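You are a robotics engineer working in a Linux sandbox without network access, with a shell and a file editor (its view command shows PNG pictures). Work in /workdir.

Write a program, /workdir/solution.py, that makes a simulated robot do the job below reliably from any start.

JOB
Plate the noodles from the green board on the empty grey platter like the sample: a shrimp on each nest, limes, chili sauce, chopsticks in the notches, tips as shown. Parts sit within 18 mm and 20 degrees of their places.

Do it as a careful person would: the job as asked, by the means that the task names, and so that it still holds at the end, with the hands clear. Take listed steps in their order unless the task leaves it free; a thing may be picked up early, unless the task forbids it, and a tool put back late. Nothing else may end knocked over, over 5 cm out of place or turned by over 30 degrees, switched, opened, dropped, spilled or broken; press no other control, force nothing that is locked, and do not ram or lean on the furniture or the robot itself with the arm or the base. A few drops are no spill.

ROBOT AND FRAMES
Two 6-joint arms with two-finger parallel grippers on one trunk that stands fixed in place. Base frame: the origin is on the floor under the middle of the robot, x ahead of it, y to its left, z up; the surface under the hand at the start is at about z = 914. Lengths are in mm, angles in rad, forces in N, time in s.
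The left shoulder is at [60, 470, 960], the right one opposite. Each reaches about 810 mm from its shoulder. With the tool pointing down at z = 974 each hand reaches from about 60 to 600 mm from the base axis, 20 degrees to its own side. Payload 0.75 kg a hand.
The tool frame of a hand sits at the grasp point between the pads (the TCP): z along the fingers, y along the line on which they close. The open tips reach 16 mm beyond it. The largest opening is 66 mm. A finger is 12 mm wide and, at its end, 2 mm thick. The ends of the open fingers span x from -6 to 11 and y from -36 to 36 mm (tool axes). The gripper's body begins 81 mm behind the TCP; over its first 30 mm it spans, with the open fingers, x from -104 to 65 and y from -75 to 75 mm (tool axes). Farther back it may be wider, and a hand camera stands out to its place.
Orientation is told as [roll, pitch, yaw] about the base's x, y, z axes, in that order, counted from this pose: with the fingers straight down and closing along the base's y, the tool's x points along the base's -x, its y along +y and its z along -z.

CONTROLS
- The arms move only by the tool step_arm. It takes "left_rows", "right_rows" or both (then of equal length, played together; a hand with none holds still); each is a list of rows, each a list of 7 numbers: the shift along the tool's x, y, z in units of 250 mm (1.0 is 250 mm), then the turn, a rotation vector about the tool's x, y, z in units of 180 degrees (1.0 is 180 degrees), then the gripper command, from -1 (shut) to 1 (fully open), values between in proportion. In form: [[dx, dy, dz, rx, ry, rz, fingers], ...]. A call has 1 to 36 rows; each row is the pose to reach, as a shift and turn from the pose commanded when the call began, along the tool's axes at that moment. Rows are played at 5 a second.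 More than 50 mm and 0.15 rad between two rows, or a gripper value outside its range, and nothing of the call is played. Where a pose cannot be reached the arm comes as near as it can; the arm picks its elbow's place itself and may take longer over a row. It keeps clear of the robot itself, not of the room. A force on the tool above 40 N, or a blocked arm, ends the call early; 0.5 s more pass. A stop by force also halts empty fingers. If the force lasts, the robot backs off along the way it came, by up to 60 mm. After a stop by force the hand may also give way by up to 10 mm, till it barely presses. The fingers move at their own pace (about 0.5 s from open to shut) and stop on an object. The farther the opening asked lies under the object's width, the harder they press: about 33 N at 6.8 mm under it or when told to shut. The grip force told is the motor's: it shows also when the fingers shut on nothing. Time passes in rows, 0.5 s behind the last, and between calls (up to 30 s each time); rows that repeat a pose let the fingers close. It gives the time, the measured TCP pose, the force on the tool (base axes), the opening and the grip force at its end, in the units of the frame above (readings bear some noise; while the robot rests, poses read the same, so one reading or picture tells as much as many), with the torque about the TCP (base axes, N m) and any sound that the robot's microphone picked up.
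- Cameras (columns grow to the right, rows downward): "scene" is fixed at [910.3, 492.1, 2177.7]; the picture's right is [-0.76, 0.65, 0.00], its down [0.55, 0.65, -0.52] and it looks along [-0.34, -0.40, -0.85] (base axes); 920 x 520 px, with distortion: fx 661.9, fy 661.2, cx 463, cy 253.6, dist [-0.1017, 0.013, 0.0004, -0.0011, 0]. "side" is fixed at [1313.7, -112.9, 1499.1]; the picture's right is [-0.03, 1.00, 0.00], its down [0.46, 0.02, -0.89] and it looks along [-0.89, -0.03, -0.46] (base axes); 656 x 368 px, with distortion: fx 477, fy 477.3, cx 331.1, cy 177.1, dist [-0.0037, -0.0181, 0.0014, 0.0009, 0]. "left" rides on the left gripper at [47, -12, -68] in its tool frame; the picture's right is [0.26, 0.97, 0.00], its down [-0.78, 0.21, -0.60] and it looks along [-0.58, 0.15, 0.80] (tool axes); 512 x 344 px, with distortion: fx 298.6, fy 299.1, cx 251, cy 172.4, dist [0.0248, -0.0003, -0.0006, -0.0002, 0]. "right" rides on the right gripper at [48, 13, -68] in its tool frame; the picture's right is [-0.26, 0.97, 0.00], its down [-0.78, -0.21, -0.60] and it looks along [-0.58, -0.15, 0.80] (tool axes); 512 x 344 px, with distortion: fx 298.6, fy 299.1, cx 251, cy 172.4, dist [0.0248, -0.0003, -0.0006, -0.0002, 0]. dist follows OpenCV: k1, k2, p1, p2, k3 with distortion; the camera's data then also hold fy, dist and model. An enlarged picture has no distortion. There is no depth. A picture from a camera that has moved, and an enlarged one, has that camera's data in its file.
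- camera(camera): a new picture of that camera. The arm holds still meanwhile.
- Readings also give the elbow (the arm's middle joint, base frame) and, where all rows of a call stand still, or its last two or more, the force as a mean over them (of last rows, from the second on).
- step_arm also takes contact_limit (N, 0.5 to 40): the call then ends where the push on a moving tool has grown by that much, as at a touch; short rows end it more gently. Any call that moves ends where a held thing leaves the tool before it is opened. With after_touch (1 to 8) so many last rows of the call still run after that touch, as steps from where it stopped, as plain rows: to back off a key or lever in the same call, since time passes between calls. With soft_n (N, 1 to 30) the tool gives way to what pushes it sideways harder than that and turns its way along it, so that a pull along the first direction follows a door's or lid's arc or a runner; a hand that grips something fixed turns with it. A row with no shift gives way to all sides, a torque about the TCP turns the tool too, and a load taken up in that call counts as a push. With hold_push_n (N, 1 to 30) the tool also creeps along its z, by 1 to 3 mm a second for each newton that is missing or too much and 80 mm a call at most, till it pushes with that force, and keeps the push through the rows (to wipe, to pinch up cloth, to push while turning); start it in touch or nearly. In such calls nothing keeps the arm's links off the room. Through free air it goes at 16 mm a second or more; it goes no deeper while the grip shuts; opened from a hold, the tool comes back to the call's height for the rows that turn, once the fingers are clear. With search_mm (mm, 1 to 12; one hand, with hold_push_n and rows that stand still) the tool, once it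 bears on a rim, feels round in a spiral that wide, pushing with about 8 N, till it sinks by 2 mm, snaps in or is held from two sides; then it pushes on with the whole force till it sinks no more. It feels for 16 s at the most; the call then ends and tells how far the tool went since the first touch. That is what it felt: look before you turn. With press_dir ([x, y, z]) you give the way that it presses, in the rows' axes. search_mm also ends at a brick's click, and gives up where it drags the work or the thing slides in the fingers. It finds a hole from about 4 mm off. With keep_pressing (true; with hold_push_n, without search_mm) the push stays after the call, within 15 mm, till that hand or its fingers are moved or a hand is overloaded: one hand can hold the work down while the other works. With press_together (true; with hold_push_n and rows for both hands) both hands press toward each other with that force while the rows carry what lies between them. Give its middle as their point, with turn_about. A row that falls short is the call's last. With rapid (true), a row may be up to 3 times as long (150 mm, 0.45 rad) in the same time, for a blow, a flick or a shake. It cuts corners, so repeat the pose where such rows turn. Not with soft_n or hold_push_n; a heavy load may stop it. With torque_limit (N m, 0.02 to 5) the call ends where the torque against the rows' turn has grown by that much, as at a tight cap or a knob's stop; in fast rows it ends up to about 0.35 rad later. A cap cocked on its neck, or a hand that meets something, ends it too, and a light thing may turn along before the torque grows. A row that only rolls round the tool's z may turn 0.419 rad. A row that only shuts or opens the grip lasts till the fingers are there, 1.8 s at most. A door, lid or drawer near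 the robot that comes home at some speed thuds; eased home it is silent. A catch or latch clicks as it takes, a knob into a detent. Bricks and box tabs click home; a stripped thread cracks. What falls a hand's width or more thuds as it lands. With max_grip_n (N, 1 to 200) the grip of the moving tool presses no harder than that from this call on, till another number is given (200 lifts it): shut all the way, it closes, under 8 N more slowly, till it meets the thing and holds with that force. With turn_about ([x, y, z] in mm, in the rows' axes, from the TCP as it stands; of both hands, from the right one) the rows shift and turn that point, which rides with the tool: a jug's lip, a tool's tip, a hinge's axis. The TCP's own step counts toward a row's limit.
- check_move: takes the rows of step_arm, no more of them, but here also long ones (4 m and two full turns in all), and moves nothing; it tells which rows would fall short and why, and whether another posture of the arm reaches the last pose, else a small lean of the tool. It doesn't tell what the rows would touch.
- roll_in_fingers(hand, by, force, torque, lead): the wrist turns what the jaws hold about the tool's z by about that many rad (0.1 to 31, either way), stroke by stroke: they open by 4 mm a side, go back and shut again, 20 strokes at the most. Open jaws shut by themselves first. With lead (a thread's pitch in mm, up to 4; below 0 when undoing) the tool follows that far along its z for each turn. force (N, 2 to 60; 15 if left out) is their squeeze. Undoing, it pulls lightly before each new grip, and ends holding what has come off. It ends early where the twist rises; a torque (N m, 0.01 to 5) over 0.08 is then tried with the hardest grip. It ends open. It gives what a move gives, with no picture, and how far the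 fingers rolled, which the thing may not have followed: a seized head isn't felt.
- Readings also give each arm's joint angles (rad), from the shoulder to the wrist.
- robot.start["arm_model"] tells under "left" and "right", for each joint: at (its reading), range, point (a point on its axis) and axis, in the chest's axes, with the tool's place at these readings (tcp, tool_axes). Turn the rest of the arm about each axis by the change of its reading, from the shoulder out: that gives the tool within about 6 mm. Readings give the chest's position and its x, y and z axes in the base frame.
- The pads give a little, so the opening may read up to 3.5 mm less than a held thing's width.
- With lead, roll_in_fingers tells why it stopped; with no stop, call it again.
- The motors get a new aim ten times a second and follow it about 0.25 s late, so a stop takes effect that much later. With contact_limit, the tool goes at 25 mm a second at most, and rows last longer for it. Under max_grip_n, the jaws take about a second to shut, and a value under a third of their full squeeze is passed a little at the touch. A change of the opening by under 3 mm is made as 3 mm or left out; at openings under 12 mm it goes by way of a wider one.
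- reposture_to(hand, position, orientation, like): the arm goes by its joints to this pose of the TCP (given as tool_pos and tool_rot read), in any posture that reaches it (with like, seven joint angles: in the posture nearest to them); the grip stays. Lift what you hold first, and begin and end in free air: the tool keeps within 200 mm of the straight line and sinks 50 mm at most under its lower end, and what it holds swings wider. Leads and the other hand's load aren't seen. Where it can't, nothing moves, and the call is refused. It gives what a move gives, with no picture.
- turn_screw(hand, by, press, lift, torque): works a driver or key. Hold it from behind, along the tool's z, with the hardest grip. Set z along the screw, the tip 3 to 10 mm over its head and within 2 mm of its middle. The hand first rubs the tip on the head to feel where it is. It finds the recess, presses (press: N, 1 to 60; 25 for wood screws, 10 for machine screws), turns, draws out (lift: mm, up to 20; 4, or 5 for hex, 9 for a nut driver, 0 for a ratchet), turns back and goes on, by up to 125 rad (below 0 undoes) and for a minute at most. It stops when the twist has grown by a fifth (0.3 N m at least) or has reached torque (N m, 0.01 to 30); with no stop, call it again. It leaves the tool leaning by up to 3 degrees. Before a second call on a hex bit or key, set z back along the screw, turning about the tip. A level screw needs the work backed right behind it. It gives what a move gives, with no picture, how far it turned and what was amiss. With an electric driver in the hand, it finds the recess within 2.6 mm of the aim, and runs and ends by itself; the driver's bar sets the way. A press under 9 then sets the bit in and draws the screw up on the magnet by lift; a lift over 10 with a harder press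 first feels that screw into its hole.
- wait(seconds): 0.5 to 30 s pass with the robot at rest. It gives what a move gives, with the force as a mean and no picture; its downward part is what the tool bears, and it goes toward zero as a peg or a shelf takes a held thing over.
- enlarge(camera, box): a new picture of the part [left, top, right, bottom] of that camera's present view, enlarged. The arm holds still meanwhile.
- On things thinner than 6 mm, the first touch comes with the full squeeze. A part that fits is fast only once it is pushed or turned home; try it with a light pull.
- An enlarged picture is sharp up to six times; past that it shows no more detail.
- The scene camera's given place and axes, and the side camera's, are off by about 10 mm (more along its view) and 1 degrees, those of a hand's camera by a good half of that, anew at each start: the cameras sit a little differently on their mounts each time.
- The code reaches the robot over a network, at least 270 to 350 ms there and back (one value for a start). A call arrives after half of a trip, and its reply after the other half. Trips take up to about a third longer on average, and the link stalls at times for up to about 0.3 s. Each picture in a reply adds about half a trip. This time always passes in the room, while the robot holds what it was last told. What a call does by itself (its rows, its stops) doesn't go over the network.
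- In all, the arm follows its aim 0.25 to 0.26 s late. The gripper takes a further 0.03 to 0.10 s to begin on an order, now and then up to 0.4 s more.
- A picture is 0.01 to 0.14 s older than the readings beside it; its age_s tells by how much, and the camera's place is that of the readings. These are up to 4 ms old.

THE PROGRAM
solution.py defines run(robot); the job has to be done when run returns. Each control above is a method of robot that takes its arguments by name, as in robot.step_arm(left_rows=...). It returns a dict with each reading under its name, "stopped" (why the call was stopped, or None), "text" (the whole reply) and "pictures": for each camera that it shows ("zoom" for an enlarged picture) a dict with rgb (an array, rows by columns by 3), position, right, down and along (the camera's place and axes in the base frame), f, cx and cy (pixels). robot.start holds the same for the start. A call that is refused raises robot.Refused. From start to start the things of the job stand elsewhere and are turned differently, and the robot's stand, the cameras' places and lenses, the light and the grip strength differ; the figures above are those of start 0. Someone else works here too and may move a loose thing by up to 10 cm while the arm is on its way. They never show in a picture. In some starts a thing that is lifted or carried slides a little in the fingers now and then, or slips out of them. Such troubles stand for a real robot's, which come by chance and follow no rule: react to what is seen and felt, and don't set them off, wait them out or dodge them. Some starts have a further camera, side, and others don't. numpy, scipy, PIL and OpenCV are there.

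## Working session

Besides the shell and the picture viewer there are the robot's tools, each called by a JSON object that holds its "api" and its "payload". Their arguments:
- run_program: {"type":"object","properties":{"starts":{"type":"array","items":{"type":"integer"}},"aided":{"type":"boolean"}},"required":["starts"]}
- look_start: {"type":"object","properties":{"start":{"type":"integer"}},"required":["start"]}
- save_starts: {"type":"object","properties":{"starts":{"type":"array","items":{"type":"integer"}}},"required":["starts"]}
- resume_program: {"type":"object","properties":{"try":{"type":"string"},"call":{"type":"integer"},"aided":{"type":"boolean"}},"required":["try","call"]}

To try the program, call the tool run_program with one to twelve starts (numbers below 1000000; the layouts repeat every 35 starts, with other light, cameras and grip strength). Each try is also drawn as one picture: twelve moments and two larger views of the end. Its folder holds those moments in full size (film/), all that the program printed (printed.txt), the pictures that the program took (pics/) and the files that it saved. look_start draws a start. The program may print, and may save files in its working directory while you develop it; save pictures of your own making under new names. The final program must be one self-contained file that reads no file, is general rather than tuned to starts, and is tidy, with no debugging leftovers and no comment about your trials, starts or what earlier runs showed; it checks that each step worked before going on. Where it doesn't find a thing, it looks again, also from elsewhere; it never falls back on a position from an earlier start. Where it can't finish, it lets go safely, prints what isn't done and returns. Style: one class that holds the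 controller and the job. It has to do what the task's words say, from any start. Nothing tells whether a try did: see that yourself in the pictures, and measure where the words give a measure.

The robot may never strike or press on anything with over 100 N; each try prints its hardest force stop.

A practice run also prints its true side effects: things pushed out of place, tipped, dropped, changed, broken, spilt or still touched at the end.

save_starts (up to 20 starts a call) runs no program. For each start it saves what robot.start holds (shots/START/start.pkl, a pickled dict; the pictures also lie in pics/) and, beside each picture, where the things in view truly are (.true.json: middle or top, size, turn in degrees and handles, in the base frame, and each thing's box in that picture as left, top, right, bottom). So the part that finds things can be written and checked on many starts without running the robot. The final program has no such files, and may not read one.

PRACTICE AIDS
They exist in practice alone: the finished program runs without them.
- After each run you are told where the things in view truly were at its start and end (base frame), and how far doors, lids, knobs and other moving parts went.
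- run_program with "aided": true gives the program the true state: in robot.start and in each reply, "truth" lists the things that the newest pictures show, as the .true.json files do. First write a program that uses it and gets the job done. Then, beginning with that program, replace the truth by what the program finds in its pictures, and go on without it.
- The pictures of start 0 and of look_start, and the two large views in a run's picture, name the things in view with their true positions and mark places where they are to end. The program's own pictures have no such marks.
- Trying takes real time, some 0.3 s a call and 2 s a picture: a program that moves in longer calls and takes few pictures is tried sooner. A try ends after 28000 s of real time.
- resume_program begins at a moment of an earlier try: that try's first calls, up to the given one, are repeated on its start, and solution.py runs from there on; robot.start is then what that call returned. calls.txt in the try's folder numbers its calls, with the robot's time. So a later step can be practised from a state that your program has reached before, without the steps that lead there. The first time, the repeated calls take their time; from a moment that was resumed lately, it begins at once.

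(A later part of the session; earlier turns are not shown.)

```bash
cd /workdir; cut -c1-170 runs/010_start0/dbg.txt | sed -n '31,200p' | grep -v "see scene p.* b[0-9]* $" | grep -v "move . 42"
```

```text
        NEW stick [391.7 221.6 941.9] m0.94 e1.00 err [ 0.4  1.5 -0.1] yaw 1 tilt 1/0 
        NEW stick [355.8 218.7 941.9] m0.92 e1.00 err [ 0.4  0.7 -0.1] yaw 1 tilt 1/0
[41 114s] PLACES ----------- missing [] real 106s
[41 114s] MOVE nest left relay cost 2.7 [526. 214. 939.] lean 0 -> [300.   0. 929.] err [0.6 0.5 0. ] yaw 0 tilt 0/0
[41 114s]   grip w57.0 tilt 0 at [528.6 212.9 946. ]
[42 133s]    move l 36 to [528.7 212.9 994. ] err [-0.6 -1.4  0.8] 0.2 F [9.8, -5.6, 2.2] w 66.1 0.1  
[43 133s]   see left b10  
        upd nest [525.6 215.3 938.7] by 1.3/0 m0.90 e1.00 err [ 0.3  1.7 -0.3] yaw 0 tilt 0/0
[43 133s]   grip w57.0 tilt 0 at [528.2 214.1 945.7]
[44 135s]    move l 8 to [528.2 214.4 981.7] err [0.8 1.9 1. ] 0.3 F [9.9, -5.3, 2.1] w 66.1 0.1  
[45 137s]    move l 6 to [528.2 214.1 945.7] err [0.1 0.4 0.2] 0.2 F [1.5, -0.2, 1.4] w 66.1 0.1  
[46 140s]    fingers 0 -> 53.6 4.6 
[47 145s]    move l 24 to [301.7  -1.3 945.7] err [-1.2 -0.3 -2.3] 0.3 F [0.8, -2.3, 1.4] w 53.6 4.6  
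[48 145s]   held nest shift(tool) [-0.5  0.3  0.4] turn [ 0.4 -1.  -1.5] m0.92 e0.95 err [ 0.2  1.2 -1.4] yaw 0 tilt 1/0
[48 145s]   see left p10 b8 
[49 147s]    move l 6 to [301.2  -1.3 939.1] err [-0.7 -0.2 -0.6] 0.3 F [-3.7, 7.6, -1.8] w 53.6 4.6  
[50 148s]    move l 3 to [301.2  -1.3 931.4] err [-0.2 -0.8  1.8] 0.3 F [4.5, -8.5, 0.5] w 53.6 4.2  
[51 150s]    fingers 65.6 -> 65.8 0.0 
[52 152s]    move l 10 to [301.8  -3.3 983.4] err [ 0.3  1.1 -0.4] 0.2 F [-3.7, 6.7, -1.6] w 65.8 0.0  
[53 152s]   see left p10 b10  
        upd shrimp [305.8  92.3 922.2] by 1.6/22 m0.91 e0.50 err [1.5 0.2 1.2] yaw -18 tilt 9/0 
        upd nest [300.6  -1.3 927.2] by 3.1/2 m0.84 e0.97 err [ 0.2  0.6 -1.8] yaw 0 tilt 2/0
[56 161s]   see scene p9 b10  
        upd shrimp [306.4  94.  921.7] by 1.9/22 m1.02 e0.76 err [2.1 1.9 0.7] yaw 2 tilt 0/0
[56 161s] PLACES ----------- missing [] real 150s
[56 161s] MOVE nest right final cost 0.1 [299.5  -1.3 928.2] lean 5 -> [ 507.2 -135.5  934. ] err [-0.9  0.6 -0.8] yaw 0 tilt 5/0
[56 161s]   grip w57.0 tilt 8 at [298.8   0.4 935.5]
[58 176s]    move r 36 to [295.2  -5.2 983. ] err [-0.9  1.5  2.9] 0.2 F [0.3, 1.2, 2.7] w 66.1 0.0  
[59 176s]   see right b10  
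        upd shrimp [305.8  91.5 921.5] by 2.5/4 m1.01 e0.44 err [ 1.6 -0.8  0.5] yaw -2 tilt 1/0 
        upd nest [300.4  -0.7 927.6] by 1.2/6 m0.93 e0.79 err [-0.1  1.  -1.4] yaw 0 tilt 1/0
[59 176s]   grip w57.0 tilt 8 at [301.3   0.6 934.9]
[60 180s]    move r 36 to [298.2  -5.5 982.4] err [ 1.  -0.   0.5] 0.3 F [-0.7, -0.2, 0.5] w 66.1 0.0  
[61 180s]   see right p10 b10  
        upd nest [300.7  -0.8 927.2] by 0.6/0 m0.94 e0.88 err [ 0.2  0.8 -1.8] yaw 0 tilt 1/0
[61 180s]   grip w57.0 tilt 8 at [301.6   0.4 934.5]
[62 182s]    move r 8 to [299.4  -4.4 970.1] err [-0.1 -0.4  1. ] 0.2 F [0.7, 0.6, 2.3] w 66.1 0.0  
[63 184s]    move r 6 to [301.6   0.4 934.5] err [ 0.3 -0.7  0.6] 0.2 F [-0.1, 1.8, 2.0] w 66.1 0.1  
[64 186s]    fingers 0 -> 54.8 2.4 
[65 191s]    move r 24 to [ 508.6 -136.4  952.9] err [ 2.1 -1.3  2.1] 0.4 F [7.6, 6.0, 0.9] w 54.8 2.3  
[66 191s]   held nest shift(tool) [ 0.7 -2.  -0.5] turn [-2.8 -1.9 -6.5] m0.95 e0.99 err [ 0.5 -0.7 -0.5] yaw 0 tilt 2/1
[66 191s]   see right p8 
[67 193s]    move r 6 to [ 507.9 -134.1  945.5] err [-0.1  0.9 -0.6] 0.2 F [-5.7, -4.9, -1.6] w 54.8 2.4  
[68 194s]    move r 3 to [ 507.9 -134.1  937.8] err [0.  0.5 1.9] 0.3 F [7.2, 5.5, 2.1] w 54.8 2.3  
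[69 197s]    fingers 66.0 -> 65.8 0.1 
[70 199s]    move r 10 to [ 503.2 -135.9  989.4] err [-0.5 -0.  -1.6] 0.0 F [-0.1, 0.3, -3.4] w 65.8 0.0  
[71 199s]   see right p9  
        upd nest [ 507.5 -135.2  934.1] by 1.1/1 m0.93 e0.98 err [ 0.4 -0.3 -0.9] yaw 0 tilt 0/0
[74 206s] PLACES x---------- missing [] real 194s
[74 206s] MOVE nest left final cost 2.0 [519.6 302.8 939.1] lean 1 -> [ 363.5 -105.9  934. ] err [1.  1.6 0.1] yaw 0 tilt 1/0
[74 206s]   grip w57.0 tilt 24 at [523.8 307.4 944.2]
[75 215s]    move l 36 to [537.3 321.3 988.1] err [-45.7 199.1 155.3] 12.1 F [-6.2, -2.0, -4.1] w 65.8 0.0  
[76 215s]   see left   
        upd nest [519.6 302.8 939.1] by 0.0/0 m0.95 e0.98 err [1.  1.6 0.1] yaw 0 tilt 1/0
[76 215s]   grip w57.0 tilt 24 at [523.8 307.4 944.2]
[78 218s]    move l 8 to [533.9 317.9 977.1] err [-34.9 191.3 151.4] 11.1 F [6.2, 1.8, 3.9] w 65.8 0.1  
[80 223s]    move l 6 to [523.8 307.4 944.2] err [ -7.4 154.5 137.9] 9.2 F [5.6, 1.0, 2.6] w 65.8 0.0  
[82 226s]    move l 6 to [523.8 307.4 944.2] err [ -8.  191.8 172.7] 11.5 F [9.5, 1.8, 4.4] w 65.8 0.1  
[84 230s]    move l 6 to [523.8 307.4 944.2] err [  5.5 144.5 135.3] 9.6 F [8.7, 0.7, 3.7] w 65.8 0.1  
[85 231s]    move l 10 to [ 517.5  462.3 1122.5] err [12.  20.9 -1.4] 3.2 F [-6.4, -1.2, -4.4] w 65.8 0.1  
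[85 231s] PICK FAILED
[88 236s] PLACES x---------- missing [] real 221s
[88 236s] MOVE nest left final cost 2.1 [488.3  91.9 939.4] lean 1 -> [ 363.6 -105.9  934. ] err [1.  0.8 0.4] yaw 0 tilt 1/0
[88 236s]   grip w57.0 tilt 23 at [482.8  89.2 944.5]
[89 248s]    move l 36 to [465.8  80.9 988.7] err [ 15.3  14.3 -13.7] 1.0 F [6.4, -8.0, 1.3] w 65.8 0.0  
[90 248s]   see left b10  
        upd nest [486.9  91.9 938.5] by 1.6/0 m0.92 e1.00 err [-0.3  1.  -0.5] yaw 0 tilt 1/0
[90 248s]   grip w57.0 tilt 23 at [480.   88.5 947.3]
[91 251s]    move l 8 to [467.2  82.4 980.4] err [ 15.6  15.4 -18.7] 0.6 F [-4.9, 5.1, -1.7] w 65.8 0.0  
[92 252s]    move l 6 to [480.   88.5 947.3] err [15.3 14.3 -5.6] 1.6 F [-6.8, 7.3, 9.7] w 66.1 1.3  
[93 254s]    move l 6 to [480.   88.5 947.3] err [17.  12.5 -5.4] 2.3 F [-2.5, 3.2, 6.2] w 65.5 0.1  
[94 255s]    move l 6 to [480.   88.5 947.3] err [17.5 12.3 -5.4] 2.4 F [0.7, 3.2, 7.0] w 65.2 0.0  
[95 257s]    move l 10 to [479.9  93.9 982.8] err [  7.5   9.5 -18.9] 0.4 F [1.9, -3.2, -1.1] w 65.8 0.0  
[95 257s] PICK FAILED
[99 271s] PLACES x---------- missing [] real 257s
[99 271s] MOVE nest left final cost 1.7 [519.7 302.5 939.1] lean 1 -> [ 363.2 -106.   934. ] err [-0.1  1.6  0.1] yaw 0 tilt 1/0
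[99 271s]   grip w57.0 tilt 32 at [517.5 303.4 946.3]
[100 281s]    move l 36 to [494.6 313.5 987.2] err [  9.1   4.1 -16.4] 0.6 F [0.4, 0.0, 0.9] w 65.8 0.1  
[101 281s]   see left b9  
        upd nest [519.2 302.4 938.7] by 0.7/1 m0.89 e0.85 err [-0.3  0.6 -0.3] yaw 0 tilt 1/0
[101 281s]   grip w57.0 tilt 31 at [517.2 303.3 945.9]
[102 283s]    move l 8 to [500.3 311.1 976.7] err [ 7.1  6.1 -8.1] 1.5 F [-2.5, 0.2, -1.2] w 65.8 0.1  
[103 285s]    move l 6 to [517.2 303.3 945.9] err [10.7  7.2 -2.7] 1.8 F [-6.7, 3.6, 11.7] w 65.5 0.1  
[104 286s]    move l 6 to [517.2 303.3 945.9] err [12.2  6.6 -2.6] 2.2 F [5.9, -0.8, 4.9] w 65.5 0.1  
[105 287s]    move l 6 to [517.2 303.3 945.9] err [10.3  6.3 -2.6] 2.1 F [6.0, -0.7, 4.7] w 65.5 0.0  
[106 289s]    move l 10 to [505.  319.4 981.1] err [  5.6   1.2 -10.6] 1.0 F [5.2, -1.6, -0.5] w 65.8 0.0  
[106 289s] PICK FAILED
[108 295s]   see scene p10 b3 WRONG
[109 295s]   see scene p9 b3 WRONG 
        upd nest [529.9 308.2 939. ] by 12.2/1 m0.96 e0.98 err [0.5 0.4 0. ] yaw 0 tilt 0/0 
        upd shrimp [445.  257.  931.6] by 4.8/5 m1.04 e0.95 err [-0.6  1.5  0.6] yaw -0 tilt 0/0 
        upd lime [501.6 378.8 930.5] by 5.2/9 m0.86 e0.84 err [2.3 0.1 1.5] yaw -3 tilt 25/21 
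        upd lime [564.8  33.8 934.5] by 3.5/0 m0.88 e0.94 err [0.6 0.9 0.5] yaw 2 tilt 1/0 
        upd stick [396.2 221.7 941.9] by 4.3/2 m0.94 e1.00 err [ 0.5  1.2 -0.1] yaw -0 tilt 1/0 
        upd stick [360.3 219.  941.9] by 4.6/5 m0.94 e1.00 err [ 0.6  0.7 -0.1] yaw -0 tilt 1/0
[109 295s] PLACES x---------- missing [] real 286s
[109 295s] MOVE nest left final cost 1.7 [487.1  91.6 938.6] lean 1 -> [ 363.1 -105.7  934. ] err [-0.9  1.9 -0.4] yaw 0 tilt 1/0
[109 295s]   grip w57.0 tilt 32 at [485.   92.5 945.8]
[110 306s]    move l 36 to [461.6 102.4 986.5] err [  1.5   1.6 -10.7] 1.3 F [1.8, -0.5, 1.8] w 65.8 0.0  
[111 306s]   see left b0 WRONG 
        upd nest [489.4  90.2 939. ] by 2.7/1 m0.91 e0.91 err [ 4.1 -0.4 -0. ] yaw 0 tilt 0/0
[111 306s]   grip w57.0 tilt 32 at [487.5  91.7 946.1]
[112 309s]    move l 36 to [467.9 108.  986.7] err [ 2.5  3.4 -9. ] 0.7 F [3.8, -3.4, -0.2] w 65.8 0.0  
[113 309s]   see left p6 b7  
        upd nest [488.6  90.6 938.1] by 1.2/0 m0.86 e0.80 err [ 3.6 -0.4 -0.9] yaw 0 tilt 1/0
[113 309s]   grip w57.0 tilt 32 at [486.8  92.2 945.2]
[114 311s]    move l 8 to [472.1 104.5 975.7] err [-1.   3.1 -7.6] 0.4 F [-4.0, 3.3, -0.2] w 65.8 0.0  
[115 313s]    move l 6 to [486.8  92.2 945.2] err [ 0.2 -1.  -2.6] 0.5 F [-6.3, 5.1, 2.8] w 65.8 0.0  
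[116 314s]    move l 6 to [486.8  92.2 945.2] err [ 1.5 -0.4 -2.7] 0.6 F [0.9, -0.6, -3.4] w 65.8 0.0  
[117 315s]    move l 6 to [486.8  92.2 945.2] err [ 1.8  0.1 -1.3] 0.6 F [3.0, -2.9, -0.5] w 65.8 0.1  
[118 317s]    fingers 0 -> 53.6 3.3 
[119 321s]    move l 24 to [ 363.4 -104.5  955.1] err [-1.6 -0.8 -0.7] 0.5 F [0.5, 0.3, 1.3] w 53.6 2.8  
[120 321s]   held nest shift(tool) [-1.6  1.6  1.1] turn [ 3.2 -1.9  7.1] m0.91 e0.74 err [ 2.6 -1.4 -1.9] yaw 0 tilt 3/1
[120 321s]   see left p6 
[121 323s]    move l 6 to [ 361.3 -104.1  948.3] err [ 1.2 -0.7 -0.4] 0.9 F [-1.2, 3.9, -0.1] w 53.6 3.0  
[122 325s]    move l 3 to [ 361.3 -104.1  940.6] err [ 0.6  0.1 -0.8] 0.6 F [-0.4, 0.8, 3.5] w 53.6 3.6  
[123 326s]    fingers 65.6 -> 65.5 0.0 
[124 328s]    move l 10 to [346.6 -83.  981.2] err [ 1.2 -0.4 -5. ] 0.1 F [4.9, -7.6, 0.8] w 65.8 0.1  
[125 328s]   see left p8  
        upd nest [ 363.6 -105.8  933.5] by 1.0/1 m0.85 e0.89 err [ 1.9 -2.1 -1.5] yaw 0 tilt 1/0
[128 338s]   see scene p9 b1 WRONG
[129 338s]   see scene p9 b2 WRONG
[129 338s] PLACES x-x-------- missing [] real 335s
[129 338s] MOVE nest left relay cost 2.6 [530.1 308.  939. ] lean 0 -> [300.   0. 929.] err [ 6.  -0.7  0. ] yaw 0 tilt 0/0
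[129 338s]   grip w57.0 tilt 0 at [532.9 307.3 946. ]
[130 349s]    move l 36 to [533. 307. 994.] err [ 1.9 -2.5 -0.3] 0.3 F [9.2, -3.4, 1.6] w 65.8 0.0  
[131 349s]   see left b0 WRONG 
        upd nest [529.9 307.4 938.2] by 1.0/0 m0.94 e1.00 err [ 5.8 -1.2 -0.8] yaw 0 tilt 0/0 
        upd lime [499.9 379.  927.3] by 3.2/2 m0.69 e0.72 err [ 5.8 -1.2 -1.7] yaw -1 tilt 25/20
[131 349s]   grip w57.0 tilt 0 at [532.6 306.7 945.2]
[132 351s]    move l 8 to [532.6 306.5 981.2] err [1.7 0.8 0.5] 0.1 F [8.4, -2.7, 1.7] w 65.8 0.0  
[133 353s]    move l 6 to [532.6 306.7 945.2] err [1.4 0.8 0.8] 0.3 F [1.3, -0.5, 1.8] w 65.8 0.2  
[134 354s]    move l 6 to [532.6 306.7 945.2] err [-0.3  1.2 -1.4] 0.1 F [2.2, 0.0, 2.3] w 65.8 0.1  
[135 355s]    move l 6 to [532.6 306.7 945.2] err [-0.4  0.6 -2.2] 0.2 F [-2.7, 1.0, -0.4] w 65.8 0.0  
[136 357s]    fingers 0 -> 54.5 2.9 
[137 363s]    move l 24 to [302.4  -1.6 947.8] err [-1.8 -0.   3.2] 0.3 F [0.7, -0.9, 1.2] w 54.5 2.4  
[138 363s]   held nest shift(tool) [-0.4  0.4  0.4] turn [0.8 0.1 8.7] m0.90 e0.99 err [ 2.6  0.9 -2. ] yaw 0 tilt 1/1
[138 363s]   see left p10 b0 WRONG
[139 365s]    move l 6 to [301.7  -1.9 941.2] err [0.6 0.1 0.6] 0.3 F [0.0, -1.1, 1.0] w 54.5 2.4  
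[140 366s]    move l 3 to [301.7  -1.9 933.5] err [ 0.1 -0.8  1. ] 0.2 F [0.5, -0.9, 1.5] w 54.5 2.7  
[141 368s]    fingers 66.0 -> 65.5 0.0 
[142 370s]    move l 10 to [300.6  -2.7 983.1] err [ 0.4  0.1 -1. ] 0.3 F [-4.4, 6.9, -1.6] w 65.5 0.1  
[143 370s]   see left p10 b1 WRONG 
        upd shrimp [304.7  92.4 920.5] by 1.7/14 m0.90 e0.69 err [ 3.6 -0.1 -0.5] yaw -13 tilt 9/0 
        upd nest [300.1  -0.8 926.4] by 3.0/3 m0.89 e1.00 err [ 2.8 -0.3 -2.6] yaw 0 tilt 3/0
[145 379s]   see scene p9 b1 WRONG
[146 379s]   see scene p9 b1 WRONG 
        upd shrimp [306.5  94.4 922.3] by 3.4/17 m1.04 e0.92 err [5.5 1.9 1.3] yaw 4 tilt 8/0
[146 379s] PLACES x-x-------- missing [] real 379s
[146 379s] MOVE nest right final cost 0.0 [298.9  -0.8 927.5] lean 2 -> [ 435.  -120.2  934. ] err [ 1.6 -0.2 -1.5] yaw 0 tilt 2/0
[146 379s]   grip w57.0 tilt 2 at [300.3   1.9 934.4]
[148 392s]    move r 36 to [300.3   3.5 982.4] err [-3.   1.2  3. ] 0.4 F [3.6, 9.2, 2.3] w 65.8 0.0  
[149 392s]   see right p9 b1 WRONG 
        upd shrimp [304.7  92.4 920.9] by 3.1/11 m1.01 e0.68 err [ 3.7 -0.1 -0.1] yaw -5 tilt 4/0 
        upd nest [299.5  -0.6 927.2] by 0.7/1 m0.95 e0.93 err [ 2.2 -0.  -1.8] yaw 0 tilt 1/0
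[149 392s]   grip w57.0 tilt 1 at [300.9   2.  934.1]
```

```bash
cd /workdir; ls; ls runs; wc -l src/*.py dev/*.py; cat dev/mk.sh
```

```text
dev
pics
runs
shots
solution.py
src
start0
003_start3
004_start3
005_start1
006_start0
006_start12
006_start20
006_start28
006_start3
006_start31
006_start7
006_start9
007_start0
007_start12
007_start9
008_start40
008_start41
008_start42
009_start0
010_start0
010_start7
   469 src/a_base.py
    75 src/a_grip.py
   334 src/b_see.py
   151 src/c_plan.py
    90 src/d_move.py
   165 src/e_job.py
    84 dev/b1.py
    40 dev/b2.py
    46 dev/c1.py
    31 dev/c2.py
    28 dev/c3.py
    34 dev/c4.py
    12 dev/data.py
    72 dev/f1.py
    11 dev/f2.py
     8 dev/feat.py
    70 dev/harness.py
    25 dev/j1.py
    18 dev/j2.py
    25 dev/j3.py
    36 dev/k1.py
    11 dev/k2.py
    40 dev/kin.py
    17 dev/m1.py
    13 dev/m2.py
    21 dev/m3.py
    35 dev/m4.py
    23 dev/m5.py
    29 dev/m6.py
    14 dev/m7.py
    39 dev/m8.py
    28 dev/m9.py
    13 dev/mont.py
    38 dev/rec.py
    11 dev/s1.py
    14 dev/s2.py
    12 dev/s3.py
    17 dev/s4.py
    19 dev/s5.py
    32 dev/s6.py
     1 dev/s7.py
    27 dev/shapes0.py
  1284 dev/sol.py
    42 dev/t1.py
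    31 dev/t2.py
     6 dev/t3.py
   125 dev/v0.py
     9 dev/viz.py
  3775 total
#!/bin/bash
cd /workdir/src; cat $(ls [a-z]_*.py) > ../dev/sol.py
```

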